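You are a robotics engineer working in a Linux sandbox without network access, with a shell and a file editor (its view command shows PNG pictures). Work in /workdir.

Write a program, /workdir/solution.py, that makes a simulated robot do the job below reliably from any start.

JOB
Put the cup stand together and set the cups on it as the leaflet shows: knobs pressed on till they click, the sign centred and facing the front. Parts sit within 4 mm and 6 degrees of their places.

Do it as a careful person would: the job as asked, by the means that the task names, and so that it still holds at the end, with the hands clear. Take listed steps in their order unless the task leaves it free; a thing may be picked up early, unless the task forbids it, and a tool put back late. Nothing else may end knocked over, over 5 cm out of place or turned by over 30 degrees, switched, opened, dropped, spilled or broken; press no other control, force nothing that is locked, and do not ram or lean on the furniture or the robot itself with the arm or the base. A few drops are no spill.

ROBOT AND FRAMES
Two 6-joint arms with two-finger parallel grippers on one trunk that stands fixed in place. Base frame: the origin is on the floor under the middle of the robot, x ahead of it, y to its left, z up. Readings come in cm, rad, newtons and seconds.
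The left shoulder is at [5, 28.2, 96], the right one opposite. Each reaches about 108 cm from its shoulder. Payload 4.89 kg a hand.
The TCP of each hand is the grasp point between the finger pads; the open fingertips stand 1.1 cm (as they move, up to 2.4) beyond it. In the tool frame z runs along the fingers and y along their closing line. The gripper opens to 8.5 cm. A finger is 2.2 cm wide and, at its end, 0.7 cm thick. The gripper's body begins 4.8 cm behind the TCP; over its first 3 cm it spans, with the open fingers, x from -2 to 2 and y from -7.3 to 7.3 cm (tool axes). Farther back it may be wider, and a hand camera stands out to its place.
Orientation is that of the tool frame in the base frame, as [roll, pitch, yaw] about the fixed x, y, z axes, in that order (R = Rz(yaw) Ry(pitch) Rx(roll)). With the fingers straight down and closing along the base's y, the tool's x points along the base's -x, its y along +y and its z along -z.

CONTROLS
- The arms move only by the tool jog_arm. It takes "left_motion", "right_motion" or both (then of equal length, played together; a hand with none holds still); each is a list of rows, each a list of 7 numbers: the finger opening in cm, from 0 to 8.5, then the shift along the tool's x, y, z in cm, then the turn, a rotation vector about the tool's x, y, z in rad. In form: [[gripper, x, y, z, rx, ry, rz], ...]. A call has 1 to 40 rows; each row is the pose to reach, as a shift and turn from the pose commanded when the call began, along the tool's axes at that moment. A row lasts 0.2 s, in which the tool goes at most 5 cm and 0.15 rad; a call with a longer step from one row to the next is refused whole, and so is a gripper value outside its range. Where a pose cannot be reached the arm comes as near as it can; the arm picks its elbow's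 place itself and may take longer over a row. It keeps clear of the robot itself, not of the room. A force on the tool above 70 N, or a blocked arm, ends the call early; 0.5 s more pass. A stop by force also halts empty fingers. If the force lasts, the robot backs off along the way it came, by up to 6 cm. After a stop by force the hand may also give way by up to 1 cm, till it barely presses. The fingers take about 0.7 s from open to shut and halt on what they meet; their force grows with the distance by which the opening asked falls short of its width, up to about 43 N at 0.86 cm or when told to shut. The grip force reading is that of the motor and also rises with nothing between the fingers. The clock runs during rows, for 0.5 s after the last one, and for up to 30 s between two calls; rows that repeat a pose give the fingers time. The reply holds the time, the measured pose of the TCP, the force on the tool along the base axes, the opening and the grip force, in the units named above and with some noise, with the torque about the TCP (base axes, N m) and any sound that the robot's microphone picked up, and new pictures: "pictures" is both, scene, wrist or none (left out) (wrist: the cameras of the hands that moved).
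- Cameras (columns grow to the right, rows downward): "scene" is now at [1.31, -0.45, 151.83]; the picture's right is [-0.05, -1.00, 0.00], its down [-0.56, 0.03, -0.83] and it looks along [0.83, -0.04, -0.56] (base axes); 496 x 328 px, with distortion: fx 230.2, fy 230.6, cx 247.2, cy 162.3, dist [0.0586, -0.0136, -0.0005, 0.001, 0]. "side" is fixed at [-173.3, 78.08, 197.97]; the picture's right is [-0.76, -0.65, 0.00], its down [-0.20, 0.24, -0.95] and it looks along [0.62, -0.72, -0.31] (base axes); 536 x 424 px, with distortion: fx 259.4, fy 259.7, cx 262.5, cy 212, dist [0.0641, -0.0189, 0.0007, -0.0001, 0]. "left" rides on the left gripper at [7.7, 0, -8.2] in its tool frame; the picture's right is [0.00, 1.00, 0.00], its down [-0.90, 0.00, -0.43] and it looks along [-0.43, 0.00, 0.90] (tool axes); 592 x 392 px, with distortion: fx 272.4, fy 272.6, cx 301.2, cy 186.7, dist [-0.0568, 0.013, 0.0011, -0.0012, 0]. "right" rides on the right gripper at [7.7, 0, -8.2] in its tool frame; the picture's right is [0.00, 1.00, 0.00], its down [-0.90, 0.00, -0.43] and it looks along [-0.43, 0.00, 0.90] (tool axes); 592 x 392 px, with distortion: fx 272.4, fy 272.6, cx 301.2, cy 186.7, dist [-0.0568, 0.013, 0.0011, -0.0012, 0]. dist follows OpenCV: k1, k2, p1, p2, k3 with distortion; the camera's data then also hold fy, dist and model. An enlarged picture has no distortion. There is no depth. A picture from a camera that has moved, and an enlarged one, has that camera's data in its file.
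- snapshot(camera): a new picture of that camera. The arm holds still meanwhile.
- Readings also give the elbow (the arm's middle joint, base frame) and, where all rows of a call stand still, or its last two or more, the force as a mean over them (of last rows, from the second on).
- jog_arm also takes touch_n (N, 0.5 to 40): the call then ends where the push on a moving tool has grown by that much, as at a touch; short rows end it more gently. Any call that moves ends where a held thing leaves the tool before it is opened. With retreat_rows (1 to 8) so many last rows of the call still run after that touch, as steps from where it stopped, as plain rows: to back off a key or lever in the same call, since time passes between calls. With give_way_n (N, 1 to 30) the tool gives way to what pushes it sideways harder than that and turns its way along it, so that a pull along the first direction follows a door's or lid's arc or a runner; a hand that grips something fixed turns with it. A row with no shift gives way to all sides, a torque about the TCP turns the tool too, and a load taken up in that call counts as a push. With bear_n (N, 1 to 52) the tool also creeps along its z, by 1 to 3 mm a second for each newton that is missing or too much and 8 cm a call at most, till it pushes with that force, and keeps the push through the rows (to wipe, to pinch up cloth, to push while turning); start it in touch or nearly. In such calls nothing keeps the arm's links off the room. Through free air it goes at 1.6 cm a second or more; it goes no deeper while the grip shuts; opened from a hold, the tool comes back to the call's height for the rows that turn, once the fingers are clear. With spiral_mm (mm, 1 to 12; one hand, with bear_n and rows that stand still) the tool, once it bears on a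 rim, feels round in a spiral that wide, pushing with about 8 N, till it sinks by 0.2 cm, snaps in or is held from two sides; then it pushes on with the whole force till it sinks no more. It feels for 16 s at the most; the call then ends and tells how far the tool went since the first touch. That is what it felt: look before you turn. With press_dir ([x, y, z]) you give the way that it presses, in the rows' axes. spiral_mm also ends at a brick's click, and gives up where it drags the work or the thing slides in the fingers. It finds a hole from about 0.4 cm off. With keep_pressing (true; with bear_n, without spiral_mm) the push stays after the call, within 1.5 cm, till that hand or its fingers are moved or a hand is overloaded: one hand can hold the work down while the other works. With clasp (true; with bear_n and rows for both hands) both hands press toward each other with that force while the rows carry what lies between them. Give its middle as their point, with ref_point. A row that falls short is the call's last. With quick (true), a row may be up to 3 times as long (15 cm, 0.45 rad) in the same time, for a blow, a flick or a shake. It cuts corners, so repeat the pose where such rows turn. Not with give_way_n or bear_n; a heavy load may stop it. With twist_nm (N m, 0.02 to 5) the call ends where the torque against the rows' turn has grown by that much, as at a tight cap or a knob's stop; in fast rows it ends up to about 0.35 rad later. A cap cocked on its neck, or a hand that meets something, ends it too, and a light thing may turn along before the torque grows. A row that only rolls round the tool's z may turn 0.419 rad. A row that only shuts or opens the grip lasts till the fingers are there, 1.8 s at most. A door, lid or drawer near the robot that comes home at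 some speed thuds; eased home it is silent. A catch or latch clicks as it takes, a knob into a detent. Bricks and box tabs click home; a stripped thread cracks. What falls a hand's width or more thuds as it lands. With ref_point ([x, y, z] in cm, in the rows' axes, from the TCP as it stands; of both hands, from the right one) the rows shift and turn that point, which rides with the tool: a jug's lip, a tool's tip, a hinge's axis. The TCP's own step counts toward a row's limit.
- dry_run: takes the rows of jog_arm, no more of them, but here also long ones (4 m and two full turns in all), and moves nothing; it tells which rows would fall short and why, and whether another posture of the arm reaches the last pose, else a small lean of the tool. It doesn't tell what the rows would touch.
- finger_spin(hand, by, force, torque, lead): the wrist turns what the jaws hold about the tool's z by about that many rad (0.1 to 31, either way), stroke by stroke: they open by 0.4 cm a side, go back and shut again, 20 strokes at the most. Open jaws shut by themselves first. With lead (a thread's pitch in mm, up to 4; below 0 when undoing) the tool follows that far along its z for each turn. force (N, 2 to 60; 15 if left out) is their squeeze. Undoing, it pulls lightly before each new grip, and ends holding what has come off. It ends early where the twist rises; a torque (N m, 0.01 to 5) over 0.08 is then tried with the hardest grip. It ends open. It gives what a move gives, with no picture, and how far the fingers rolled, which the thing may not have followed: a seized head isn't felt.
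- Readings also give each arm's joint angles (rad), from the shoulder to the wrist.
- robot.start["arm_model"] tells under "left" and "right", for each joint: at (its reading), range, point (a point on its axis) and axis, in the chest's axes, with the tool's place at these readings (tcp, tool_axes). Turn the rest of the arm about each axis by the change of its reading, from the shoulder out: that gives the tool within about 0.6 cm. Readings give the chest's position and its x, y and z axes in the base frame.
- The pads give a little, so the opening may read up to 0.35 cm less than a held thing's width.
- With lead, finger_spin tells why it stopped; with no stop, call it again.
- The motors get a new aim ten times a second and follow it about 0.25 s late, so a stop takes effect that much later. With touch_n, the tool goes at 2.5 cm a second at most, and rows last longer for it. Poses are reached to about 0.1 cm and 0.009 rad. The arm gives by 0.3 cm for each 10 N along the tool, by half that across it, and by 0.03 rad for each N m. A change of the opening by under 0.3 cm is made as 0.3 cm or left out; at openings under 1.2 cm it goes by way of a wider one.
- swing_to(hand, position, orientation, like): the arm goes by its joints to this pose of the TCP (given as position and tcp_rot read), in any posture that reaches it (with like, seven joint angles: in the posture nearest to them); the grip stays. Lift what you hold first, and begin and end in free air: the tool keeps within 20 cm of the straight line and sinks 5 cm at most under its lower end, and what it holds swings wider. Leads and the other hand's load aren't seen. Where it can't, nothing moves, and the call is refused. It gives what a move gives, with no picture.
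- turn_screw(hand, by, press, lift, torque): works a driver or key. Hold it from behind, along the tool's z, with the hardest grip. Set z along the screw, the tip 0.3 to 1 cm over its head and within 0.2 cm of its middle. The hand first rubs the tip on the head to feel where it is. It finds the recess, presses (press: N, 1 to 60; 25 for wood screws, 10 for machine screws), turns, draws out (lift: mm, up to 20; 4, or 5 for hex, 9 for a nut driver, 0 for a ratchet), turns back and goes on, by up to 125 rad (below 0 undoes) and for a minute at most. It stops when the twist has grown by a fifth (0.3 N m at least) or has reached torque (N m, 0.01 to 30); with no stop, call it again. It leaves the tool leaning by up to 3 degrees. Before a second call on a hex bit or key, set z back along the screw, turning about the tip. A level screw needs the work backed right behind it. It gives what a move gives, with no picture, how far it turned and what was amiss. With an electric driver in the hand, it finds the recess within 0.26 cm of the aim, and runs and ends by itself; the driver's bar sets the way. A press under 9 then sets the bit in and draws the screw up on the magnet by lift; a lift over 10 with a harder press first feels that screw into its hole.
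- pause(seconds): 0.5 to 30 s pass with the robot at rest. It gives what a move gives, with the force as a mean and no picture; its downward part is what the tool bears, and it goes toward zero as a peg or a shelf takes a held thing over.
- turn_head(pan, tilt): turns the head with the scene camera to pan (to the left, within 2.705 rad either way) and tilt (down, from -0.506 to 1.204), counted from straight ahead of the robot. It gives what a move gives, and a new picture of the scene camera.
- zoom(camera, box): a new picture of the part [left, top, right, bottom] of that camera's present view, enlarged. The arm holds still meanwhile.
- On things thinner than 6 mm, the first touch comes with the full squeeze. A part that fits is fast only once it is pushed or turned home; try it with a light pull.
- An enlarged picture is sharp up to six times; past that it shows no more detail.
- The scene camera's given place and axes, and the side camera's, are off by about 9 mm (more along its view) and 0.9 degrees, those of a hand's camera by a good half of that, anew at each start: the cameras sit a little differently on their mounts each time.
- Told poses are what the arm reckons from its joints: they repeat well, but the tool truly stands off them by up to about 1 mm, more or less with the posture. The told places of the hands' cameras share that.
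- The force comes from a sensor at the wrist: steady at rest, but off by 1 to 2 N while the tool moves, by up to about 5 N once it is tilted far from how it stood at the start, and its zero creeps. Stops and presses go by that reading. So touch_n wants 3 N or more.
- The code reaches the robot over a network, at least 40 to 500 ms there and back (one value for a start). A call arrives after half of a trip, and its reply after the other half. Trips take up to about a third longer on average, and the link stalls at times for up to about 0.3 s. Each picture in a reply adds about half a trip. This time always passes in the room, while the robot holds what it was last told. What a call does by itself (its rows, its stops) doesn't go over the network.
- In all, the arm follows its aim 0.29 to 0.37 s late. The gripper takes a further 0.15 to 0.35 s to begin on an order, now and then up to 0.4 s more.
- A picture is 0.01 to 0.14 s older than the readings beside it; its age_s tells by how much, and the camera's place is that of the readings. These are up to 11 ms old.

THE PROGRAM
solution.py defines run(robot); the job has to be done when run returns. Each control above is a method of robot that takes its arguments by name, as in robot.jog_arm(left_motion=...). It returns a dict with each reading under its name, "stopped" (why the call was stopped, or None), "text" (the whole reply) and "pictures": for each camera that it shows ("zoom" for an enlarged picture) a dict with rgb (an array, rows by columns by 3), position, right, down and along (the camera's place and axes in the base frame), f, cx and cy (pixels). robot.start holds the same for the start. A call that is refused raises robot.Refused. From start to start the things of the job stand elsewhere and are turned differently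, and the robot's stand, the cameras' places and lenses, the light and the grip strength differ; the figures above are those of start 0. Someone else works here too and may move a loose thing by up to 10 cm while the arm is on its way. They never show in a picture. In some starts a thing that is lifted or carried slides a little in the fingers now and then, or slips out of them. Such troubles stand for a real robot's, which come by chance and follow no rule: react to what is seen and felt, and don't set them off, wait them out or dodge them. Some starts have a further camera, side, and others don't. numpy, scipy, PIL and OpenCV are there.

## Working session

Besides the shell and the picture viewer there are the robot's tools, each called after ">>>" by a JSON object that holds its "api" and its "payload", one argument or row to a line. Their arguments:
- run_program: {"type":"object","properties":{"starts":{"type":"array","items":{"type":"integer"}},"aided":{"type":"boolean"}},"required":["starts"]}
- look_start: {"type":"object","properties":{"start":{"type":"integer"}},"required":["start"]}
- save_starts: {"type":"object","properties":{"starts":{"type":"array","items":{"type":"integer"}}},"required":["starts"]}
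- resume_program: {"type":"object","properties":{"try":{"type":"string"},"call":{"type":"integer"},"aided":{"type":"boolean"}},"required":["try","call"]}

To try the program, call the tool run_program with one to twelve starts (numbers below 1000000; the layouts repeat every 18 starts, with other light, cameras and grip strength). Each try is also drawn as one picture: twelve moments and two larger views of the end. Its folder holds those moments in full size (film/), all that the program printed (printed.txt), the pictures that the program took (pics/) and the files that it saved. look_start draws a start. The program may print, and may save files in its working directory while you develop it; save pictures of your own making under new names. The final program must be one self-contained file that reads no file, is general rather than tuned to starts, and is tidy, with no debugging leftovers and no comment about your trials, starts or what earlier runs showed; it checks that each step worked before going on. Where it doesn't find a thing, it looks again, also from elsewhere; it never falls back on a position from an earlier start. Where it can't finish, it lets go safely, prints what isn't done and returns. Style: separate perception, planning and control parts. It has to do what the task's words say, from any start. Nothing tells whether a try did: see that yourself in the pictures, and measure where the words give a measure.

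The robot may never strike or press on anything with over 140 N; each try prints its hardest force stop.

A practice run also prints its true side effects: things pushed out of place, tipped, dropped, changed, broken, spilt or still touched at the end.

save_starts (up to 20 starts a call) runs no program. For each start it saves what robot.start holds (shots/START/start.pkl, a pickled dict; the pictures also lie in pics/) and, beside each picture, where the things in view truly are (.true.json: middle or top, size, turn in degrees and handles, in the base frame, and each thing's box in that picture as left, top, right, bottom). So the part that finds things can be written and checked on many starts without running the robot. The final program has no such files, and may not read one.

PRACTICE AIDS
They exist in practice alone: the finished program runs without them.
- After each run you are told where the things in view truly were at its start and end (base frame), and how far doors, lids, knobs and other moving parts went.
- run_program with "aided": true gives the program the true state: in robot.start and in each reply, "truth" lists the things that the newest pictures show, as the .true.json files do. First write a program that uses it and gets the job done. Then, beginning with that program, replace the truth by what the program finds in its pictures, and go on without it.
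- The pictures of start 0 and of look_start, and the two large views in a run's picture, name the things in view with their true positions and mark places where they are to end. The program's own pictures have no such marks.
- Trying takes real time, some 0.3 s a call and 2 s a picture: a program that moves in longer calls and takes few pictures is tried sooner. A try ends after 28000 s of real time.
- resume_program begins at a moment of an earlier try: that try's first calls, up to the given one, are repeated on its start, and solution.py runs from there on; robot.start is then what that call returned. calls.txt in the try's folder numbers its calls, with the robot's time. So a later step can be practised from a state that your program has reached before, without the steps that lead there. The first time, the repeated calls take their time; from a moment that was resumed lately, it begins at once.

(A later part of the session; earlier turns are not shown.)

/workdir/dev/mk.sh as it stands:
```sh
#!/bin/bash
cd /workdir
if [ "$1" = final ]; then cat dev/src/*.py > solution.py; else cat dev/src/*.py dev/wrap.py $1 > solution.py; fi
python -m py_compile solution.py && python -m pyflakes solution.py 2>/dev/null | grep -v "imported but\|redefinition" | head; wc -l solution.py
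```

>>> {"api": "run_program", "payload": {
  "starts": [205,206,207,208,209,211,212,213,214,215,217,219]
}}

```text
start 205: the program ran to its end; ended at 1886 s after 697 calls; force stops 0; side effects: none; picture: runs/027_start205/film.png
truly, at the start (base frame, cm): cup stand base middle [88.0, -6.5, 74.0], turned -91.0 degrees; stepped side middle [96.3, -27.2, 80.6], turned -96.0 degrees; sign post middle [83.4, -25.9, 83.0], turned -96.0 degrees; stepped side middle [95.8, -32.8, 80.6], turned -96.0 degrees; sign post middle [82.8, -31.5, 83.0], turned -96.0 degrees; stand shelf middle [84.8, 12.0, 73.6], turned 0.0 degrees; green sipping cup middle [81.2, -41.1, 74.6], turned -179.0 degrees; green sipping cup middle [87.9, -48.8, 74.6], turned 158.0 degrees; stand shelf middle [86.5, 21.5, 73.6], turned -176.0 degrees; white sipping cup middle [88.3, -40.5, 74.6], turned 180.0 degrees; white sipping cup middle [103.2, -48.8, 74.6], turned 17.0 degrees; stand shelf middle [79.4, 32.4, 73.6], turned 6.0 degrees; red sipping cup middle [103.1, -40.7, 74.6], turned 169.0 degrees; red sipping cup middle [79.9, -48.5, 74.6], turned 178.0 degrees; cup sign middle [72.0, -36.0, 76.3], turned -91.0 degrees; black knob middle [68.5, 7.2, 74.0], turned -109.0 degrees
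truly, at the end (base frame, cm): cup stand base middle [82.4, -7.9, 74.0], turned -90.0 degrees; stepped side middle [80.9, 2.1, 80.3], turned -90.0 degrees; sign post middle [92.1, -17.9, 82.9], turned -90.0 degrees; stepped side middle [80.8, -17.9, 80.3], turned -90.0 degrees; sign post middle [92.1, 2.1, 82.9], turned -90.0 degrees; stand shelf middle [80.9, -7.9, 81.3], turned -90.0 degrees; green sipping cup middle [74.9, -3.8, 79.6], turned -168.0 degrees; green sipping cup middle [74.9, -11.8, 79.6], turned 170.0 degrees; stand shelf middle [86.8, -7.9, 84.8], turned 90.0 degrees; white sipping cup middle [80.9, -3.9, 83.1], turned 150.0 degrees; white sipping cup middle [80.8, -11.9, 83.1], turned 19.0 degrees; stand shelf middle [74.8, -7.9, 77.8], turned -90.0 degrees; red sipping cup middle [86.7, -11.9, 86.6], turned 170.0 degrees; red sipping cup middle [86.8, -3.9, 86.6], turned -125.0 degrees; cup sign middle [92.1, -7.9, 92.9], turned -90.0 degrees; black knob middle [86.9, 2.0, 86.4], turned -89.0 degrees
calls 697 real 2768 setbacks ['#217 stopped in row 8 (left hand): the held thing left the tool; the commanded pose is now the measu', '#457 retry sign', '#468 retry sign', '#476 retry sign', '#476 the sign does not go in', '#480 stopped in row 8 (right hand): the force on the tool changed by as much as was asked; the comma']

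start 206: the program ran to its end; ended at 1246 s after 407 calls; force stops 0; side effects: stand tread0 is still touched; picture: runs/027_start206/film.png
truly, at the start (base frame, cm): cup stand base middle [86.9, -1.3, 74.0], turned -88.0 degrees; stepped side middle [86.5, -20.7, 80.6], turned -89.0 degrees; sign post middle [73.5, -20.9, 83.0], turned -89.0 degrees; stepped side middle [86.6, -26.3, 80.6], turned -89.0 degrees; sign post middle [73.6, -26.5, 83.0], turned -89.0 degrees; stand shelf middle [79.8, 17.5, 73.6], turned 1.0 degrees; green sipping cup middle [75.5, -34.6, 74.6], turned 161.0 degrees; green sipping cup middle [82.4, -44.0, 74.6], turned -161.0 degrees; stand shelf middle [79.8, 25.7, 73.6], turned 0.0 degrees; white sipping cup middle [84.7, -36.9, 74.6], turned -180.0 degrees; white sipping cup middle [98.3, -44.7, 74.6], turned 126.0 degrees; stand shelf middle [78.0, 36.0, 73.6], turned -180.0 degrees; red sipping cup middle [95.8, -36.4, 74.6], turned -176.0 degrees; red sipping cup middle [74.8, -45.7, 74.6], turned 174.0 degrees; cup sign middle [65.4, -33.0, 76.3], turned -82.0 degrees; black knob middle [71.1, 6.7, 74.0], turned -119.0 degrees
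truly, at the end (base frame, cm): cup stand base middle [79.8, -2.7, 74.0], turned -87.0 degrees; stepped side middle [77.8, 7.2, 80.3], turned -87.0 degrees; sign post middle [73.5, -20.9, 83.0], turned -89.0 degrees; stepped side middle [78.9, -12.8, 80.3], turned -87.0 degrees; sign post middle [73.6, -26.5, 83.0], turned -89.0 degrees; stand shelf middle [77.8, 4.6, 82.5], turned -86.0 degrees; green sipping cup middle [75.5, -34.6, 74.6], turned 161.0 degrees; green sipping cup middle [82.4, -44.0, 74.6], turned -161.0 degrees; stand shelf middle [79.8, 25.7, 73.6], turned 0.0 degrees; white sipping cup middle [84.7, -36.9, 74.6], turned -180.0 degrees; white sipping cup middle [98.3, -44.7, 74.6], turned 126.0 degrees; stand shelf middle [72.4, -3.1, 77.8], turned 93.0 degrees; red sipping cup middle [95.8, -36.4, 74.6], turned -176.0 degrees; red sipping cup middle [74.8, -45.7, 74.6], turned 174.0 degrees; cup sign middle [65.4, -33.0, 76.3], turned -82.0 degrees; black knob middle [64.0, 11.2, 74.0], turned -119.0 degrees
 many setbacks")
                                                             ^^^^^^^^^^^^^^^^^^^^^^^^^^^^^^^^^^^^^^^
RuntimeError: too many setbacks

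calls 407 real 1823 setbacks ['#192 the shelf and its seat cannot be made out', '#228 the shelf found nothing to rest on', '#264 the shelf found nothing to rest on', '#297 the shelf found nothing to rest on', '#335 the shelf found nothing to rest on', '#372 the shelf found nothing to rest on', '#407 the shelf found nothing to rest on']

start 207: the program ran to its end; ended at 1373 s after 577 calls; force stops 0; side effects: none; picture: runs/027_start207/film.png
truly, at the start (base frame, cm): cup stand base middle [87.9, -2.0, 74.0], turned -5.0 degrees; stepped side middle [86.8, -23.0, 80.6], turned -92.0 degrees; sign post middle [73.8, -22.6, 83.0], turned -92.0 degrees; stepped side middle [86.6, -28.6, 80.6], turned -92.0 degrees; sign post middle [73.6, -28.2, 83.0], turned -92.0 degrees; stand shelf middle [86.3, 17.8, 73.6], turned 180.0 degrees; green sipping cup middle [70.8, -36.8, 74.6], turned -178.0 degrees; green sipping cup middle [83.1, -42.4, 74.6], turned -168.0 degrees; stand shelf middle [80.5, 26.0, 73.6], turned 4.0 degrees; white sipping cup middle [83.3, -35.5, 74.6], turned 180.0 degrees; white sipping cup middle [100.1, -44.8, 74.6], turned -160.0 degrees; stand shelf middle [76.8, 38.6, 73.6], turned 9.0 degrees; red sipping cup middle [93.9, -37.6, 74.6], turned 178.0 degrees; red sipping cup middle [72.5, -46.6, 74.6], turned 179.0 degrees; cup sign middle [63.8, -33.6, 76.3], turned -93.0 degrees; black knob middle [63.6, 14.7, 74.0], turned -47.0 degrees
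truly, at the end (base frame, cm): cup stand base middle [84.0, -3.5, 74.0], turned -12.0 degrees; stepped side middle [93.5, -7.0, 80.3], turned -12.0 degrees; sign post middle [95.7, 4.0, 82.9], turned -12.0 degrees; stepped side middle [73.9, -3.0, 80.3], turned -12.0 degrees; sign post middle [76.1, 8.1, 82.9], turned 168.0 degrees; stand shelf middle [83.7, -5.0, 81.3], turned 168.0 degrees; green sipping cup middle [86.4, -11.7, 79.6], turned -86.0 degrees; green sipping cup middle [78.5, -10.1, 79.6], turned -75.0 degrees; stand shelf middle [84.9, 0.9, 84.8], turned -12.0 degrees; white sipping cup middle [79.8, -4.2, 83.1], turned -41.0 degrees; white sipping cup middle [87.5, -5.8, 83.1], turned -97.0 degrees; stand shelf middle [82.5, -10.9, 77.8], turned -12.0 degrees; red sipping cup middle [88.7, 0.1, 86.6], turned -134.0 degrees; red sipping cup middle [80.9, 1.7, 86.6], turned -87.0 degrees; cup sign middle [85.9, 6.1, 92.9], turned -12.0 degrees; black knob middle [75.1, 2.9, 86.4], turned -36.0 degrees
calls 577 real 1880 setbacks []

start 208: the program ran to its end; ended at 1864 s after 674 calls; force stops 0; side effects: none; picture: runs/027_start208/film.png
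truly, at the start (base frame, cm): cup stand base middle [90.5, -7.7, 74.0], turned -98.0 degrees; stepped side middle [92.3, -27.4, 80.6], turned -90.0 degrees; sign post middle [79.3, -27.4, 83.0], turned -90.0 degrees; stepped side middle [92.3, -33.0, 80.6], turned -90.0 degrees; sign post middle [79.3, -33.0, 83.0], turned -90.0 degrees; stand shelf middle [84.4, 12.5, 73.6], turned 3.0 degrees; green sipping cup middle [77.6, -39.9, 74.6], turned -171.0 degrees; green sipping cup middle [89.0, -50.6, 74.6], turned 158.0 degrees; stand shelf middle [85.2, 23.2, 73.6], turned -1.0 degrees; white sipping cup middle [87.9, -41.5, 74.6], turned -171.0 degrees; white sipping cup middle [106.4, -44.0, 74.6], turned 172.0 degrees; stand shelf middle [80.9, 31.5, 73.6], turned 5.0 degrees; red sipping cup middle [97.3, -42.1, 74.6], turned 160.0 degrees; red sipping cup middle [81.6, -51.0, 74.6], turned -176.0 degrees; cup sign middle [69.5, -37.2, 76.3], turned -85.0 degrees; black knob middle [68.7, -5.4, 74.0], turned -121.0 degrees
truly, at the end (base frame, cm): cup stand base middle [80.1, -7.6, 74.0], turned -90.0 degrees; stepped side middle [78.6, 2.4, 80.3], turned -90.0 degrees; sign post middle [89.8, 2.3, 82.9], turned 90.0 degrees; stepped side middle [78.6, -17.6, 80.3], turned -90.0 degrees; sign post middle [89.7, -17.6, 82.9], turned 89.0 degrees; stand shelf middle [78.6, -7.6, 81.3], turned -90.0 degrees; green sipping cup middle [72.5, -11.6, 79.6], turned -110.0 degrees; green sipping cup middle [72.6, -3.6, 79.6], turned 170.0 degrees; stand shelf middle [84.5, -7.6, 84.8], turned -90.0 degrees; white sipping cup middle [78.6, -3.6, 83.1], turned -156.0 degrees; white sipping cup middle [78.6, -11.6, 83.1], turned 172.0 degrees; stand shelf middle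 [72.6, -7.5, 77.8], turned -90.0 degrees; red sipping cup middle [84.5, -11.6, 86.6], turned 174.0 degrees; red sipping cup middle [84.5, -3.5, 86.6], turned -157.0 degrees; cup sign middle [89.8, -7.6, 92.9], turned -90.0 degrees; black knob middle [78.6, 2.4, 82.9], turned -161.0 degrees
calls 674 real 2679 setbacks ['#289 the shelf is not seen to sit well']

start 209: the program ran to its end; ended at 1805 s after 584 calls; force stops 0; side effects: none; picture: runs/027_start209/film.png
truly, at the start (base frame, cm): cup stand base middle [83.4, -1.6, 74.0], turned -94.0 degrees; stepped side middle [85.8, -21.3, 80.6], turned -89.0 degrees; sign post middle [72.8, -21.6, 83.0], turned -89.0 degrees; stepped side middle [85.9, -26.9, 80.6], turned -89.0 degrees; sign post middle [72.9, -27.2, 83.0], turned -89.0 degrees; stand shelf middle [79.3, 18.1, 73.6], turned -1.0 degrees; green sipping cup middle [73.6, -34.4, 74.6], turned -169.0 degrees; green sipping cup middle [83.6, -43.5, 74.6], turned -74.0 degrees; stand shelf middle [77.5, 26.1, 73.6], turned 3.0 degrees; white sipping cup middle [81.1, -34.9, 74.6], turned -172.0 degrees; white sipping cup middle [101.3, -32.9, 74.6], turned -157.0 degrees; stand shelf middle [86.9, 38.8, 73.6], turned -8.0 degrees; red sipping cup middle [92.8, -35.7, 74.6], turned 151.0 degrees; red sipping cup middle [73.6, -44.4, 74.6], turned 50.0 degrees; cup sign middle [65.0, -35.2, 76.3], turned -95.0 degrees; black knob middle [64.2, 11.0, 74.0], turned -95.0 degrees
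truly, at the end (base frame, cm): cup stand base middle [88.6, -2.2, 74.0], turned -93.0 degrees; stepped side middle [87.6, 7.9, 80.3], turned -93.0 degrees; sign post middle [98.8, 7.3, 82.9], turned -93.0 degrees; stepped side middle [86.6, -12.1, 80.3], turned -93.0 degrees; sign post middle [97.8, -12.6, 82.9], turned 87.0 degrees; stand shelf middle [93.1, -2.4, 84.8], turned 87.0 degrees; green sipping cup middle [73.6, -34.4, 74.6], turned -169.0 degrees; green sipping cup middle [83.6, -43.5, 74.6], turned -74.0 degrees; stand shelf middle [87.1, -2.1, 81.3], turned 87.0 degrees; white sipping cup middle [81.1, -34.9, 74.6], turned -172.0 degrees; white sipping cup middle [101.3, -32.9, 74.6], turned -157.0 degrees; stand shelf middle [81.1, -1.8, 77.8], turned -93.0 degrees; red sipping cup middle [92.8, -35.7, 74.6], turned 151.0 degrees; red sipping cup middle [73.6, -44.4, 74.6], turned 50.0 degrees; cup sign middle [72.0, 20.8, 75.7], turned -95.0 degrees; black knob middle [93.6, 7.6, 86.4], turned -112.0 degrees
 many setbacks")
                                                             ^^^^^^^^^^^^^^^^^^^^^^^^^^^^^^^^^^^^^^^
RuntimeError: too many setbacks

calls 584 real 3714 setbacks ['#367 a sign lies where it cannot be taken well', '#404 a sign lies where it cannot be taken well', '#440 a sign lies where it cannot be taken well', '#476 a sign lies where it cannot be taken well', '#512 a sign lies where it cannot be taken well', '#548 a sign lies where it cannot be taken well', '#584 a sign lies where it cannot be taken well']

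start 211: the program ran to its end; ended at 1594 s after 625 calls; force stops 0; side effects: none; picture: runs/027_start211/film.png
truly, at the start (base frame, cm): cup stand base middle [89.9, -0.3, 74.0], turned -4.0 degrees; stepped side middle [92.3, -22.1, 80.6], turned -89.0 degrees; sign post middle [79.3, -22.2, 83.0], turned -89.0 degrees; stepped side middle [92.3, -27.7, 80.6], turned -89.0 degrees; sign post middle [79.3, -27.8, 83.0], turned -89.0 degrees; stand shelf middle [86.4, 20.8, 73.6], turned -2.0 degrees; green sipping cup middle [80.3, -35.8, 74.6], turned -156.0 degrees; green sipping cup middle [88.9, -43.5, 74.6], turned -111.0 degrees; stand shelf middle [80.7, 28.7, 73.6], turned 0.0 degrees; white sipping cup middle [89.5, -36.1, 74.6], turned -177.0 degrees; white sipping cup middle [108.7, -38.7, 74.6], turned 157.0 degrees; stand shelf middle [81.2, 39.9, 73.6], turned -4.0 degrees; red sipping cup middle [97.0, -36.4, 74.6], turned -157.0 degrees; red sipping cup middle [78.6, -46.2, 74.6], turned 172.0 degrees; cup sign middle [70.9, -35.8, 76.3], turned -93.0 degrees; black knob middle [72.5, 15.0, 74.0], turned -77.0 degrees
truly, at the end (base frame, cm): cup stand base middle [80.9, -1.6, 74.0], turned -4.0 degrees; stepped side middle [90.8, -3.9, 80.3], turned -4.0 degrees; sign post middle [91.6, 7.3, 82.9], turned 176.0 degrees; stepped side middle [70.8, -2.4, 80.3], turned -4.0 degrees; sign post middle [71.6, 8.8, 82.9], turned 176.0 degrees; stand shelf middle [80.3, -9.1, 77.8], turned -4.0 degrees; green sipping cup middle [84.3, -9.4, 79.6], turned -69.0 degrees; green sipping cup middle [76.3, -8.8, 79.6], turned -15.0 degrees; stand shelf middle [80.8, -3.1, 81.3], turned -4.0 degrees; white sipping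 cup middle [76.8, -2.8, 83.1], turned -142.0 degrees; white sipping cup middle [84.8, -3.4, 83.1], turned -133.0 degrees; stand shelf middle [81.3, 2.9, 84.8], turned -4.0 degrees; red sipping cup middle [85.2, 2.5, 86.6], turned -98.0 degrees; red sipping cup middle [77.3, 3.2, 86.6], turned -94.0 degrees; cup sign middle [81.6, 8.1, 93.0], turned -5.0 degrees; black knob middle [91.2, 2.1, 86.4], turned -97.0 degrees
calls 625 real 2437 setbacks ['#173 stopped in row 5 (right hand): the held thing left the tool; the commanded pose is now the meas']

start 212: the program ran to its end; ended at 1013 s after 364 calls; force stops 0; side effects: none; picture: runs/027_start212/film.png
truly, at the start (base frame, cm): cup stand base middle [94.7, 2.1, 74.0], turned -86.0 degrees; stepped side middle [93.8, -17.2, 80.6], turned -93.0 degrees; sign post middle [80.8, -16.6, 83.0], turned -93.0 degrees; stepped side middle [93.5, -22.8, 80.6], turned -93.0 degrees; sign post middle [80.5, -22.2, 83.0], turned -93.0 degrees; stand shelf middle [83.1, 21.9, 73.6], turned -3.0 degrees; green sipping cup middle [77.1, -29.8, 74.6], turned 177.0 degrees; green sipping cup middle [86.5, -39.2, 74.6], turned 163.0 degrees; stand shelf middle [85.2, 31.6, 73.6], turned 1.0 degrees; white sipping cup middle [88.6, -31.4, 74.6], turned 179.0 degrees; white sipping cup middle [97.1, -40.4, 74.6], turned -166.0 degrees; stand shelf middle [92.5, 42.3, 73.6], turned -13.0 degrees; red sipping cup middle [97.5, -30.6, 74.6], turned -171.0 degrees; red sipping cup middle [77.6, -39.5, 74.6], turned 161.0 degrees; cup sign middle [70.6, -30.9, 76.3], turned -88.0 degrees; black knob middle [79.1, 6.0, 74.0], turned -90.0 degrees
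truly, at the end (base frame, cm): cup stand base middle [94.7, 2.1, 74.0], turned -86.0 degrees; stepped side middle [93.8, -17.2, 80.6], turned -93.0 degrees; sign post middle [80.8, -16.6, 83.0], turned -93.0 degrees; stepped side middle [93.5, -22.8, 80.6], turned -93.0 degrees; sign post middle [80.5, -22.2, 83.0], turned -93.0 degrees; stand shelf middle [83.1, 21.9, 73.6], turned -3.0 degrees; green sipping cup middle [77.1, -29.8, 74.6], turned 177.0 degrees; green sipping cup middle [86.5, -39.2, 74.6], turned 163.0 degrees; stand shelf middle [85.2, 31.6, 73.6], turned 1.0 degrees; white sipping cup middle [88.6, -31.4, 74.6], turned 179.0 degrees; white sipping cup middle [97.1, -40.4, 74.6], turned -166.0 degrees; stand shelf middle [92.5, 42.3, 73.6], turned -13.0 degrees; red sipping cup middle [97.5, -30.6, 74.6], turned -171.0 degrees; red sipping cup middle [77.6, -39.5, 74.6], turned 161.0 degrees; cup sign middle [70.6, -30.9, 76.3], turned -88.0 degrees; black knob middle [79.1, 6.0, 74.0], turned -90.0 degrees
 many setbacks")
                                                             ^^^^^^^^^^^^^^^^^^^^^^^^^^^^^^^^^^^^^^^
RuntimeError: too many setbacks

calls 364 real 1489 setbacks ['#52 the base was not found', '#104 the base was not found', '#156 the base was not found', '#208 the base was not found', '#260 the base was not found', '#312 the base was not found', '#364 the base was not found']

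start 213: the program ran to its end; ended at 1542 s after 582 calls; force stops 0; side effects: none; picture: runs/027_start213/film.png
truly, at the start (base frame, cm): cup stand base middle [85.6, -8.8, 74.0], turned -91.0 degrees; stepped side middle [91.6, -27.0, 80.6], turned -88.0 degrees; sign post middle [78.6, -27.4, 83.0], turned -88.0 degrees; stepped side middle [91.8, -32.6, 80.6], turned -88.0 degrees; sign post middle [78.8, -33.0, 83.0], turned -88.0 degrees; stand shelf middle [77.8, 11.8, 73.6], turned 178.0 degrees; green sipping cup middle [75.4, -40.6, 74.6], turned -172.0 degrees; green sipping cup middle [84.5, -51.0, 74.6], turned 179.0 degrees; stand shelf middle [78.4, 21.1, 73.6], turned 1.0 degrees; white sipping cup middle [84.2, -41.7, 74.6], turned -162.0 degrees; white sipping cup middle [101.8, -40.7, 74.6], turned -178.0 degrees; stand shelf middle [95.2, 34.4, 73.6], turned 1.0 degrees; red sipping cup middle [93.7, -45.1, 74.6], turned 166.0 degrees; red sipping cup middle [75.4, -48.7, 74.6], turned -136.0 degrees; cup sign middle [65.7, -38.3, 76.3], turned -91.0 degrees; black knob middle [63.6, -0.7, 74.0], turned -54.0 degrees
truly, at the end (base frame, cm): cup stand base middle [78.2, -7.1, 74.0], turned -89.0 degrees; stepped side middle [76.6, 2.9, 80.3], turned -89.0 degrees; sign post middle [87.8, 3.0, 82.9], turned 91.0 degrees; stepped side middle [76.8, -17.1, 80.3], turned -89.0 degrees; sign post middle [88.0, -17.0, 82.9], turned 91.0 degrees; stand shelf middle [70.7, -7.2, 77.8], turned 90.0 degrees; green sipping cup middle [70.7, -11.1, 79.6], turned -127.0 degrees; green sipping cup middle [70.7, -3.1, 79.6], turned -169.0 degrees; stand shelf middle [76.7, -7.2, 81.3], turned -89.0 degrees; white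 sipping cup middle [76.7, -3.1, 83.1], turned -150.0 degrees; white sipping cup middle [76.7, -11.1, 83.1], turned -147.0 degrees; stand shelf middle [82.7, -7.0, 84.8], turned -89.0 degrees; red sipping cup middle [82.7, -11.0, 86.6], turned -177.0 degrees; red sipping cup middle [82.6, -3.0, 86.6], turned -92.0 degrees; cup sign middle [87.9, -7.1, 92.9], turned -89.0 degrees; black knob middle [70.6, 2.8, 79.4], turned -68.0 degrees
calls 582 real 2312 setbacks []

start 214: the program ran to its end; ended at 1395 s after 567 calls; force stops 0; side effects: none; picture: runs/027_start214/film.png
truly, at the start (base frame, cm): cup stand base middle [93.2, -7.9, 74.0], turned -79.0 degrees; stepped side middle [92.3, -27.4, 80.6], turned -90.0 degrees; sign post middle [79.3, -27.4, 83.0], turned -90.0 degrees; stepped side middle [92.3, -33.0, 80.6], turned -90.0 degrees; sign post middle [79.3, -33.0, 83.0], turned -90.0 degrees; stand shelf middle [86.3, 12.8, 73.6], turned -2.0 degrees; green sipping cup middle [80.4, -40.5, 74.6], turned -152.0 degrees; green sipping cup middle [88.4, -49.6, 74.6], turned 168.0 degrees; stand shelf middle [86.6, 20.9, 73.6], turned 2.0 degrees; white sipping cup middle [88.1, -39.6, 74.6], turned -174.0 degrees; white sipping cup middle [108.9, -44.3, 74.6], turned -150.0 degrees; stand shelf middle [84.8, 31.5, 73.6], turned 12.0 degrees; red sipping cup middle [96.1, -43.4, 74.6], turned 174.0 degrees; red sipping cup middle [80.8, -49.1, 74.6], turned 171.0 degrees; cup sign middle [70.8, -40.2, 76.3], turned -99.0 degrees; black knob middle [67.7, 5.0, 74.0], turned -85.0 degrees
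truly, at the end (base frame, cm): cup stand base middle [83.5, -7.5, 74.0], turned -91.0 degrees; stepped side middle [82.2, 2.5, 80.3], turned -91.0 degrees; sign post middle [93.0, -17.7, 82.9], turned -91.0 degrees; stepped side middle [81.8, -17.5, 80.3], turned -91.0 degrees; sign post middle [93.4, 2.3, 82.9], turned 89.0 degrees; stand shelf middle [82.0, -7.5, 81.3], turned -91.0 degrees; green sipping cup middle [75.9, -11.3, 79.6], turned -94.0 degrees; green sipping cup middle [76.1, -3.4, 79.6], turned -180.0 degrees; stand shelf middle [76.0, -7.4, 77.8], turned -91.0 degrees; white sipping cup middle [82.1, -3.4, 83.1], turned 125.0 degrees; white sipping cup middle [81.9, -11.4, 83.1], turned -165.0 degrees; stand shelf middle [87.9, -7.6, 84.8], turned -91.0 degrees; red sipping cup middle [87.9, -11.5, 86.6], turned 146.0 degrees; red sipping cup middle [87.9, -3.6, 86.6], turned -149.0 degrees; cup sign middle [93.2, -7.7, 92.9], turned -91.0 degrees; black knob middle [87.8, -17.6, 86.4], turned -114.0 degrees
calls 567 real 1936 setbacks []

start 215: the program ran to its end; ended at 1175 s after 387 calls; force stops 0; side effects: stand knob00 on the floor; picture: runs/027_start215/film.png
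truly, at the start (base frame, cm): cup stand base middle [85.4, -2.3, 74.0], turned -84.0 degrees; stepped side middle [86.4, -22.2, 80.6], turned -90.0 degrees; sign post middle [73.4, -22.3, 83.0], turned -90.0 degrees; stepped side middle [86.4, -27.8, 80.6], turned -90.0 degrees; sign post middle [73.4, -27.9, 83.0], turned -90.0 degrees; stand shelf middle [79.8, 17.0, 73.6], turned 0.0 degrees; green sipping cup middle [74.4, -36.6, 74.6], turned 173.0 degrees; green sipping cup middle [84.5, -43.2, 74.6], turned 175.0 degrees; stand shelf middle [83.5, 26.7, 73.6], turned -1.0 degrees; white sipping cup middle [82.9, -36.2, 74.6], turned 176.0 degrees; white sipping cup middle [98.6, -45.2, 74.6], turned 177.0 degrees; stand shelf middle [83.8, 37.6, 73.6], turned -4.0 degrees; red sipping cup middle [96.2, -36.0, 74.6], turned 142.0 degrees; red sipping cup middle [72.8, -44.1, 74.6], turned -173.0 degrees; cup sign middle [65.2, -35.7, 76.3], turned -92.0 degrees; black knob middle [67.7, 9.2, 74.0], turned -103.0 degrees
truly, at the end (base frame, cm): cup stand base middle [79.8, -2.4, 74.0], turned -90.0 degrees; stepped side middle [78.2, 7.6, 80.3], turned -90.0 degrees; sign post middle [73.4, -22.3, 83.0], turned -90.0 degrees; stepped side middle [78.4, -12.4, 80.3], turned -90.0 degrees; sign post middle [73.4, -27.9, 83.0], turned -90.0 degrees; stand shelf middle [72.3, -2.5, 77.8], turned -90.0 degrees; green sipping cup middle [74.4, -36.6, 74.6], turned 173.0 degrees; green sipping cup middle [84.5, -43.2, 74.6], turned 175.0 degrees; stand shelf middle [84.3, -2.4, 84.8], turned -90.0 degrees; white sipping cup middle [82.9, -36.2, 74.6], turned 176.0 degrees; white sipping cup middle [98.6, -45.2, 74.6], turned 177.0 degrees; stand shelf middle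 [78.3, -2.5, 81.3], turned -89.0 degrees; red sipping cup middle [96.2, -36.0, 74.6], turned 142.0 degrees; red sipping cup middle [72.8, -44.1, 74.6], turned -173.0 degrees; cup sign middle [65.2, -35.7, 76.3], turned -92.0 degrees; black knob middle [81.8, -21.4, 0.9], turned 133.0 degrees
 many setbacks")
                                                             ^^^^^^^^^^^^^^^^^^^^^^^^^^^^^^^^^^^^^^^
RuntimeError: too many setbacks

calls 387 real 1882 setbacks ['#42 stopped in row 3 (right hand): the held thing left the tool; the commanded pose is now the measu', '#194 the shelf is not where it was', '#268 a knob was not found', '#297 a knob was not found', '#327 a knob was not found', '#357 a knob was not found', '#387 a knob was not found']

start 217: the program ran to its end; ended at 1585 s after 611 calls; force stops 0; side effects: none; picture: runs/027_start217/film.png
truly, at the start (base frame, cm): cup stand base middle [88.8, -8.1, 74.0], turned -87.0 degrees; stepped side middle [86.4, -27.7, 80.6], turned -89.0 degrees; sign post middle [73.4, -28.0, 83.0], turned -89.0 degrees; stepped side middle [86.5, -33.3, 80.6], turned -89.0 degrees; sign post middle [73.5, -33.6, 83.0], turned -89.0 degrees; stand shelf middle [88.5, 11.8, 73.6], turned 5.0 degrees; green sipping cup middle [76.2, -40.9, 74.6], turned -176.0 degrees; green sipping cup middle [84.3, -49.5, 74.6], turned 175.0 degrees; stand shelf middle [80.5, 21.0, 73.6], turned 3.0 degrees; white sipping cup middle [85.1, -41.0, 74.6], turned -180.0 degrees; white sipping cup middle [99.4, -42.3, 74.6], turned -157.0 degrees; stand shelf middle [83.0, 32.2, 73.6], turned 4.0 degrees; red sipping cup middle [91.9, -40.9, 74.6], turned -180.0 degrees; red sipping cup middle [76.4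, -50.7, 74.6], turned -173.0 degrees; cup sign middle [64.4, -40.1, 76.3], turned -89.0 degrees; black knob middle [71.9, 1.9, 74.0], turned -2.0 degrees
truly, at the end (base frame, cm): cup stand base middle [77.2, -9.4, 74.0], turned -84.0 degrees; stepped side middle [74.6, 0.4, 80.3], turned -84.0 degrees; sign post middle [85.8, 1.5, 82.9], turned 96.0 degrees; stepped side middle [76.8, -19.5, 80.3], turned -84.0 degrees; sign post middle [87.8, -18.4, 82.9], turned 96.0 degrees; stand shelf middle [75.7, -9.6, 81.3], turned -84.0 degrees; green sipping cup middle [70.2, -14.2, 79.6], turned -124.0 degrees; green sipping cup middle [69.3, -6.2, 79.6], turned -169.0 degrees; stand shelf middle [69.8, -10.2, 77.8], turned -84.0 degrees; white sipping cup middle [75.3, -5.6, 83.1], turned -174.0 degrees; white sipping cup middle [76.2, -13.6, 83.1], turned -123.0 degrees; stand shelf middle [81.7, -8.9, 84.8], turned -84.0 degrees; red sipping cup middle [82.1, -12.9, 86.6], turned -139.0 degrees; red sipping cup middle [81.3, -4.9, 86.6], turned -146.0 degrees; cup sign middle [86.8, -8.5, 92.9], turned -84.0 degrees; black knob middle [68.7, -0.3, 79.4], turned 26.0 degrees
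calls 611 real 2336 setbacks ['#292 the knob is not where it was']

start 219: the program ran to its end; ended at 1642 s after 667 calls; force stops 0; side effects: none; picture: runs/027_start219/film.png
truly, at the start (base frame, cm): cup stand base middle [90.0, 3.7, 74.0], turned -89.0 degrees; stepped side middle [86.2, -16.9, 80.6], turned -93.0 degrees; sign post middle [73.2, -16.3, 83.0], turned -93.0 degrees; stepped side middle [85.9, -22.5, 80.6], turned -93.0 degrees; sign post middle [73.0, -21.9, 83.0], turned -93.0 degrees; stand shelf middle [80.0, 22.4, 73.6], turned -3.0 degrees; green sipping cup middle [72.6, -30.8, 74.6], turned 175.0 degrees; green sipping cup middle [84.9, -38.8, 74.6], turned 177.0 degrees; stand shelf middle [77.0, 32.2, 73.6], turned 5.0 degrees; white sipping cup middle [80.5, -31.1, 74.6], turned -92.0 degrees; white sipping cup middle [103.7, -38.1, 74.6], turned 158.0 degrees; stand shelf middle [83.8, 41.4, 73.6], turned -179.0 degrees; red sipping cup middle [95.0, -32.0, 74.6], turned -153.0 degrees; red sipping cup middle [76.6, -39.3, 74.6], turned 161.0 degrees; cup sign middle [64.8, -30.0, 76.3], turned -88.0 degrees; black knob middle [73.0, 1.7, 74.0], turned -79.0 degrees
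truly, at the end (base frame, cm): cup stand base middle [77.7, 2.2, 74.0], turned -87.0 degrees; stepped side middle [75.7, 12.1, 80.3], turned -87.0 degrees; sign post middle [86.8, 12.7, 82.9], turned -87.0 degrees; stepped side middle [76.7, -7.9, 80.3], turned -87.0 degrees; sign post middle [87.9, -7.3, 82.9], turned 93.0 degrees; stand shelf middle [70.2, 1.8, 77.8], turned -87.0 degrees; green sipping cup middle [70.0, 5.9, 79.6], turned -177.0 degrees; green sipping cup middle [70.5, -2.1, 79.6], turned -169.0 degrees; stand shelf middle [82.2, 2.4, 84.8], turned -87.0 degrees; white sipping cup middle [76.1, 6.1, 83.1], turned -93.0 degrees; white sipping cup middle [76.3, -1.8, 83.1], turned -153.0 degrees; stand shelf middle [76.2, 2.2, 81.3], turned 93.0 degrees; red sipping cup middle [82.0, 6.4, 86.6], turned -122.0 degrees; red sipping cup middle [82.4, -1.5, 86.6], turned 136.0 degrees; cup sign middle [87.3, 2.7, 92.9], turned -87.0 degrees; black knob middle [70.7, -8.2, 79.4], turned -23.0 degrees
calls 667 real 2381 setbacks ['#243 stopped in row 5 (left hand): the held thing left the tool; the commanded pose is now the measu']
```

```bash
cd /workdir; stat -c '%y' runs/027_start209; grep -v mean /tmp/l3.txt | cut -c1-14 | tr '\n' ' '; grep -c "NOROUTE\|NONE\|NOPARK" /tmp/l3.txt; cat dev/show.sh; echo; dev/show.sh 027_start206 170 232 | cut -c1-210
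```

```text
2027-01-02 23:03:59.530036151 +0000
182 [ 79. -14. 184 [78. -3.]  185 [ 80. -13. 186 [79. -3.]  187 [82. -8.]  170 [80. -3.]  171 [84. -3.]  172 [79. -8.]  173 [81. -2.]  175 [81. -2.]  177 [80. -7.]  178 [83. -8.]  0
#!/bin/bash
# show.sh run from to : log lines between call numbers, without plain moves unless 4th arg
python - "$@" <<'PY'
import sys,re
r,a,b=sys.argv[1],int(sys.argv[2]),int(sys.argv[3]); n=0
for l in open(f'/workdir/runs/{r}/dev.log'):
    m=re.match(r' #(\d+)',l) or re.match(r'  f\d+_\w+ #(\d+)',l)
    if m: n=int(m.group(1))
    if a<=n<=b:
        if len(sys.argv)<5 and (l.startswith(" ~") or re.match(r' #\d+ t\d+ . n\d+ g[\d.]+  -> .*\] +$',l.rstrip('\n')) or l.startswith(('LIFT','LET_GO','  misfit [0. 0.]')) or (l.startswith('  gone?') and 'False' in l)): continue
        print(re.sub(' +',' ',l.rstrip())[:170])
PY

 #171 t495 l n5 g0.0 {'touch_n': 12.5} -> [72.31 -1.1 82.92] op 5.59 F [0.0, -0.6, -0.2] T [0.1, -0.02, 0.01]
LINE_UP shelf [ 0. -7.5 4.2]
 f024_heldshelf #172 sup 1.00/1.00 n 48 d [ 0. -0.02 -0.08 -0.02 0.17 -0.13] OK
 f025_base #172 sup 0.94/0.88 n 53 d [ 0.02 0.05 0. 0. 0. -0.29] OK
INSERT shelf [ 0. -7.5 4.2]
 #176 t508 l n40 g0.0 {'touch_n': 5.0} -> [72.32 -1.19 79.48] op 5.59 F [0.1, -0.5, 1.2] T [0.0, 0.03, 0.0] stopped in row 33 (left hand): TOUCH
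 SEATED shelf left True 1 [ 0.04 -0.03 0.11] toolx [-1. 0. -0.]
SITS_WELL shelf [ 0. -7.5 4.2]
 f026_base #180 sup 0.73/0.64 n 182 d [ 0.03 -0.07 0. 0. 0. 0.48] OK
 f027_shelf #180 sup 1.00/1.00 n 112 d [ 0.01 0.01 0.09 1.37 -0.19 -0.15] OK
FILL shelf [ 0. -1.5 7.7]
BRING shelf left cost 1.6 grip [-2. 0. 2.22] tilt 0.00 shelf [ 0. -1.5 7.7]
TAKE shelf left cost 1.6 grip [-2. 0. 2.22] tilt 0.00
 #182 t530 l n5 g7.3 {'touch_n': 12.5} -> [77.85 17.53 79.8 ] op 7.37 F [0.1, -0.7, 0.8] T [0.1, 0.01, 0.0]
 f028_shelf #183 sup 1.00/1.00 n 84 d [ 0.03 -0.01 0. 0. 0. 0.04] OK
 #185 t534 l n6 g7.3 {'touch_n': 5.0} -> [77.81 17.49 75.29] op 7.37 F [0.3, -0.9, 0.6] T [0.12, 0.03, 0.01]
 #189 t551 l n4 g0.0 {'touch_n': 12.5} -> [78.14 -0.89 86.49] op 5.59 F [0.2, -1.0, -0.4] T [0.11, 0.0, 0.01]
LINE_UP shelf [ 0. -1.5 7.7]
 f029_heldshelf #190 sup 0.48/0.19 n 49 d [0. 0. 0. 0. 0. 0.] BAD
LOOK_FROM_HIGHER shelf [ 0. -1.5 7.7]
 f030_heldshelf #192 sup 0.40/0.14 n 48 d [0. 0. 0. 0. 0. 0.] BAD
SETBACK the shelf and its seat cannot be made out
PUT_DOWN [79.82 17.52 73.03]
 #196 t572 l n8 g0.0 {'touch_n': 12.5} -> [77.84 17.47 77.93] op 5.59 F [0.0, -0.6, -0.3] T [0.1, -0.04, -0.01]
 f031_heldshelf #197 sup 0.64/0.54 n 46 d [-0.46 -0.03 0.01 0. -0.07 -0.25] OK
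 #199 t580 l n27 g0.0 {'touch_n': 5.0} -> [77.38 17.57 75.4 ] op 5.59 F [0.1, -0.9, 0.6] T [0.13, -0.12, -0.01] stopped in row 25 (left hand): TOUCH
LAY_DOWN
LAY_DOWN
LOOK_AGAIN
 f032_base #210 sup 0.84/0.78 n 1819 d [-0.03 -0.06 0. 0. 0. -0.16] OK
 f033_rack #210 sup 0.94/0.91 n 778 d [-0. -0.01 0. 0. 0. 0.01] OK
 f034_signholder #210 sup 0.70/0.66 n 458 d [ 0.05 -0. 0. 0. 0. -0.15] OK
 f035_shelf #210 sup 0.75/0.68 n 385 d [-0.01 -0.01 0. 0. 0. -0.04] OK
 f036_shelf #210 sup 0.55/0.44 n 382 d [0.57 0.05 0. 0. 0. 0.32] BAD
 f037_cup #210 sup 0.92/0.86 n 129 d [ 0.02 -0.01 0. 0. 0. 0.49] OK
 f038_cup #210 sup 0.73/0.66 n 165 d [-0.03 -0.02 0. 0. 0. 1.32] OK
 f039_cup #210 sup 0.88/0.82 n 153 d [-0.03 -0.01 0. 0. 0. 1.91] OK
 f040_cup #210 sup 0.86/0.81 n 172 d [-0.02 0.04 0. 0. 0. 0.49] OK
 f041_cup #210 sup 0.68/0.62 n 159 d [-0.03 0.01 0. 0. 0. -1.58] OK
 f042_cup #210 sup 0.65/0.62 n 144 d [ 0.01 -0. 0. 0. 0. 3.11] OK
 f043_knob #210 sup 1.00/1.00 n 80 d [-0.01 0.01 0. 0. 0. 1.75] OK
 f044_knob #210 sup 1.00/1.00 n 72 d [-0.08 -0.03 0. 0. 0. 1.97] OK
 f045_knob #210 sup 1.00/1.00 n 96 d [-0.01 -0.01 0. 0. 0. -0.96] OK
 f046_knob #210 sup 0.99/0.98 n 96 d [-0.02 0.01 0. 0. 0. 0.83] OK
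 f047_knob #210 sup 1.00/1.00 n 96 d [-0. -0.01 0. 0. 0. -0.91] OK
 f048_knob #210 sup 1.00/1.00 n 96 d [-0.09 -0.02 0. 0. 0. -0.12] OK
SEARCH
 face 0.3567647337913513
 f049_sign #212 sup 1.00/1.00 n 110 d [-0.03 0.02 0. 0. 0. 0.03] OK
 things 23 missing [] empty 17
FILL shelf [ 0. -1.5 7.7]
BRING shelf left cost 1.6 grip [2. 0. 2.22] tilt 0.00 shelf [ 0. -1.5 7.7]
TAKE shelf left cost 1.6 grip [2. 0. 2.22] tilt 0.00
 #215 t629 l n5 g7.3 {'touch_n': 12.5} -> [77.86 17.58 79.81] op 7.37 F [0.0, -0.7, 0.6] T [0.09, -0.02, 0.01]
 f050_shelf #216 sup 0.72/0.50 n 86 d [ 0.79 0.03 0. 0. 0. -0.01] OK
 #218 t633 l n6 g7.3 {'touch_n': 5.0} -> [78.57 17.51 75.31] op 7.37 F [0.1, -0.6, 0.6] T [0.09, 0.03, 0.01]
 #222 t650 l n4 g0.0 {'touch_n': 12.5} -> [78.18 -0.8 86.46] op 5.59 F [0.3, -1.0, -0.3] T [0.09, 0.01, 0.0]
LINE_UP shelf [ 0. -1.5 7.7]
 f051_heldshelf #223 sup 0.77/0.60 n 48 d [-0.05 0. 0.01 0. -0. -0.06] OK
 f052_base #223 sup 0.80/0.78 n 100 d [0.03 0.06 0. 0. 0. 0.02] OK
INSERT shelf [ 0. -1.5 7.7]
 #227 t664 l n40 g0.0 {'touch_n': 5.0} -> [78.23 -0.86 81.87] op 5.59 F [0.1, -0.7, 3.4] T [0.31, 0.01, -0.02]
 #228 t665 l n1 g0.0 {'touch_n': 5.0} -> [78.15 -0.99 81.61] op 5.59 F [-0.8, -1.4, 2.0] T [0.27, -0.05, 0.05]
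SETBACK the shelf found nothing to rest on
PUT_DOWN [80.61 17.55 73.03]
 #232 t684 l n8 g0.0 {'touch_n': 12.5} -> [78.47 17.48 78.05] op 5.59 F [-1.2, -1.0, 2.2] T [0.17, -0.16, 0.02]
```

```bash
cd /workdir; grep -v "^ [#~]\|peck" runs/027_start209/dev.log | head -24 | cut -c1-200; echo ...; dev/show.sh 027_start215 30 46 | cut -c1-230; echo; dev/show.sh 027_start212 0 56 | grep -v "^ #" | cut -c1-200
```

```text
SURVEY
SEARCH
  face 0.3677147626876831
  f001_sign #34 sup 1.00/1.00 n 110 d [-0.07 -0.01  0.    0.    0.    0.06] OK
  things 23 missing [] empty 20
  base [ 83.32  -1.67  72.97  -0.    -0.   -94.12] [array([ 0.31,  0.23,  1.16, -0.33,  0.31,  0.05]), array([ 0.15,  0.51,  0.88, -0.12, -0.31, -0.25])]
FILL side [-10.   -1.5   1.2]
PLACE_BASE
TAKE base left cost 0.1 grip [-12.16   0.     3.85] tilt 0.00
  f002_base #38 sup 0.94/0.93 n 85 d [-0.11  0.09  0.    0.    0.    0.23] OK
  f003_base #48 sup 0.99/0.97 n 402 d [-0.15  7.45  0.    0.    0.    1.34] OK
BRING side right cost 5.4 grip [-0.    3.74  9.04] tilt 0.45 side [-10.   -1.5   1.2]
TAKE side right cost 5.4 grip [-0.    3.74  9.04] tilt 0.45
  f004_side #52 sup 0.89/0.87 n 82 d [-0.02  0.04  0.    0.    0.   -0.19] OK
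LIFT
LINE_UP side [-10.   -1.5   1.2]
  f005_heldside #59 sup 0.87/0.82 n 62 d [ 0.07  0.02  0.02 -0.    0.17  0.  ] OK
  f006_base #59 sup 1.00/1.00 n 75 d [ 0.1  -0.04  0.    0.    0.   -0.1 ] OK
INSERT side [-10.   -1.5   1.2]
  SEATED side right True 35 [0.09 0.07 0.06] toolx [ 0.   -0.9  -0.44]
SITS_WELL side [-10.   -1.5   1.2]
  f007_base #99 sup 0.77/0.66 n 112 d [ 0.05 -0.2   0.    0.    0.    0.21] OK
  f008_side #99 sup 0.94/0.87 n 112 d [ 0.03  0.18 -0.16  0.51 -0.01 -0.2 ] OK
FILL side [10.  -1.5  1.2]
...
SEARCH
 face 0.380703330039978
 f001_sign #34 sup 1.00/1.00 n 110 d [-0.08 0. 0. 0. 0. -0.08] OK
 things 23 missing [] empty 20
 base [ 85.45 -2.31 73.02 0. 0. -84.14] [array([ 0.67, 0.15, 1.15, -0.03, -0.38, -0.07]), array([-0.23, 0.06, -0.23, -0.05, 0.48, 0.52])]
FILL side [-10. -1.5 1.2]
PLACE_BASE
SET_ASIDE knob right cost 0.1 grip [0. 0. 2.64] tilt 0.00
TAKE knob right cost 0.1 grip [0. 0. 2.64] tilt 0.00
 #36 t136 r n10 g3.5 {'touch_n': 12.5} -> [67.65 9.2 80.16] op 3.53 F [0.3, -0.7, 0.2] T [0.11, 0.04, 0.0]
 f002_knob #37 sup 1.00/1.00 n 24 d [-0.05 0.05 0. 0. 0. 0.6 ] OK
 #39 t140 r n7 g3.5 {'touch_n': 5.0} -> [67.73 9.17 75.69] op 3.53 F [-0.1, -0.2, 0.2] T [0.03, 0.0, -0.01]
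PUT_DOWN [64.4 10.8 73.02]
 #42 t146 r n3 g0.0 {'touch_n': 12.5} -> [64.39 10.82 76.99] op 0.0 F [0.3, -0.3, 0.4] T [0.04, 0.06, 0.0] stopped in row 3 (right hand): the held thing left the tool
SETBACK stopped in row 3 (right hand): the held thing left the tool; the commanded pose is now the measured one
LAY_DOWN
 #43 t148 r n1 g0.0 -> [64.39 10.82 76.99] op 0.0 F [0.1, -0.5, 0.3] T [0.08, 0.02, 0.01] {'heard': 'thud, thud'}
LAY_DOWN
LOOK_AGAIN

SURVEY
SETBACK the base was not found
SURVEY
```

```bash
cd /workdir && ls dev src && wc -l src/*.py && cat dev/mk.sh dev/off.py dev/show.sh
```

```text
dev:
cal0.py
collect.py
drop.py
exp1.py
exp_head.py
fit0.py
lib0.py
meas.py
meas2.py
meas3.py
mk.sh
off.py
res.py
scenes.pkl
sheet.py
show.sh
src
stats.py
sub.py
t_cal.py
t_col.py
t_fallen.py
t_low.py
t_plan.py
t_search.py
util.py
wrap.pyls: cannot access 'src': No such file or directory
```

```bash
cd /workdir && cat src/h_job.py
```

```text
cat: src/h_job.py: No such file or directory
```

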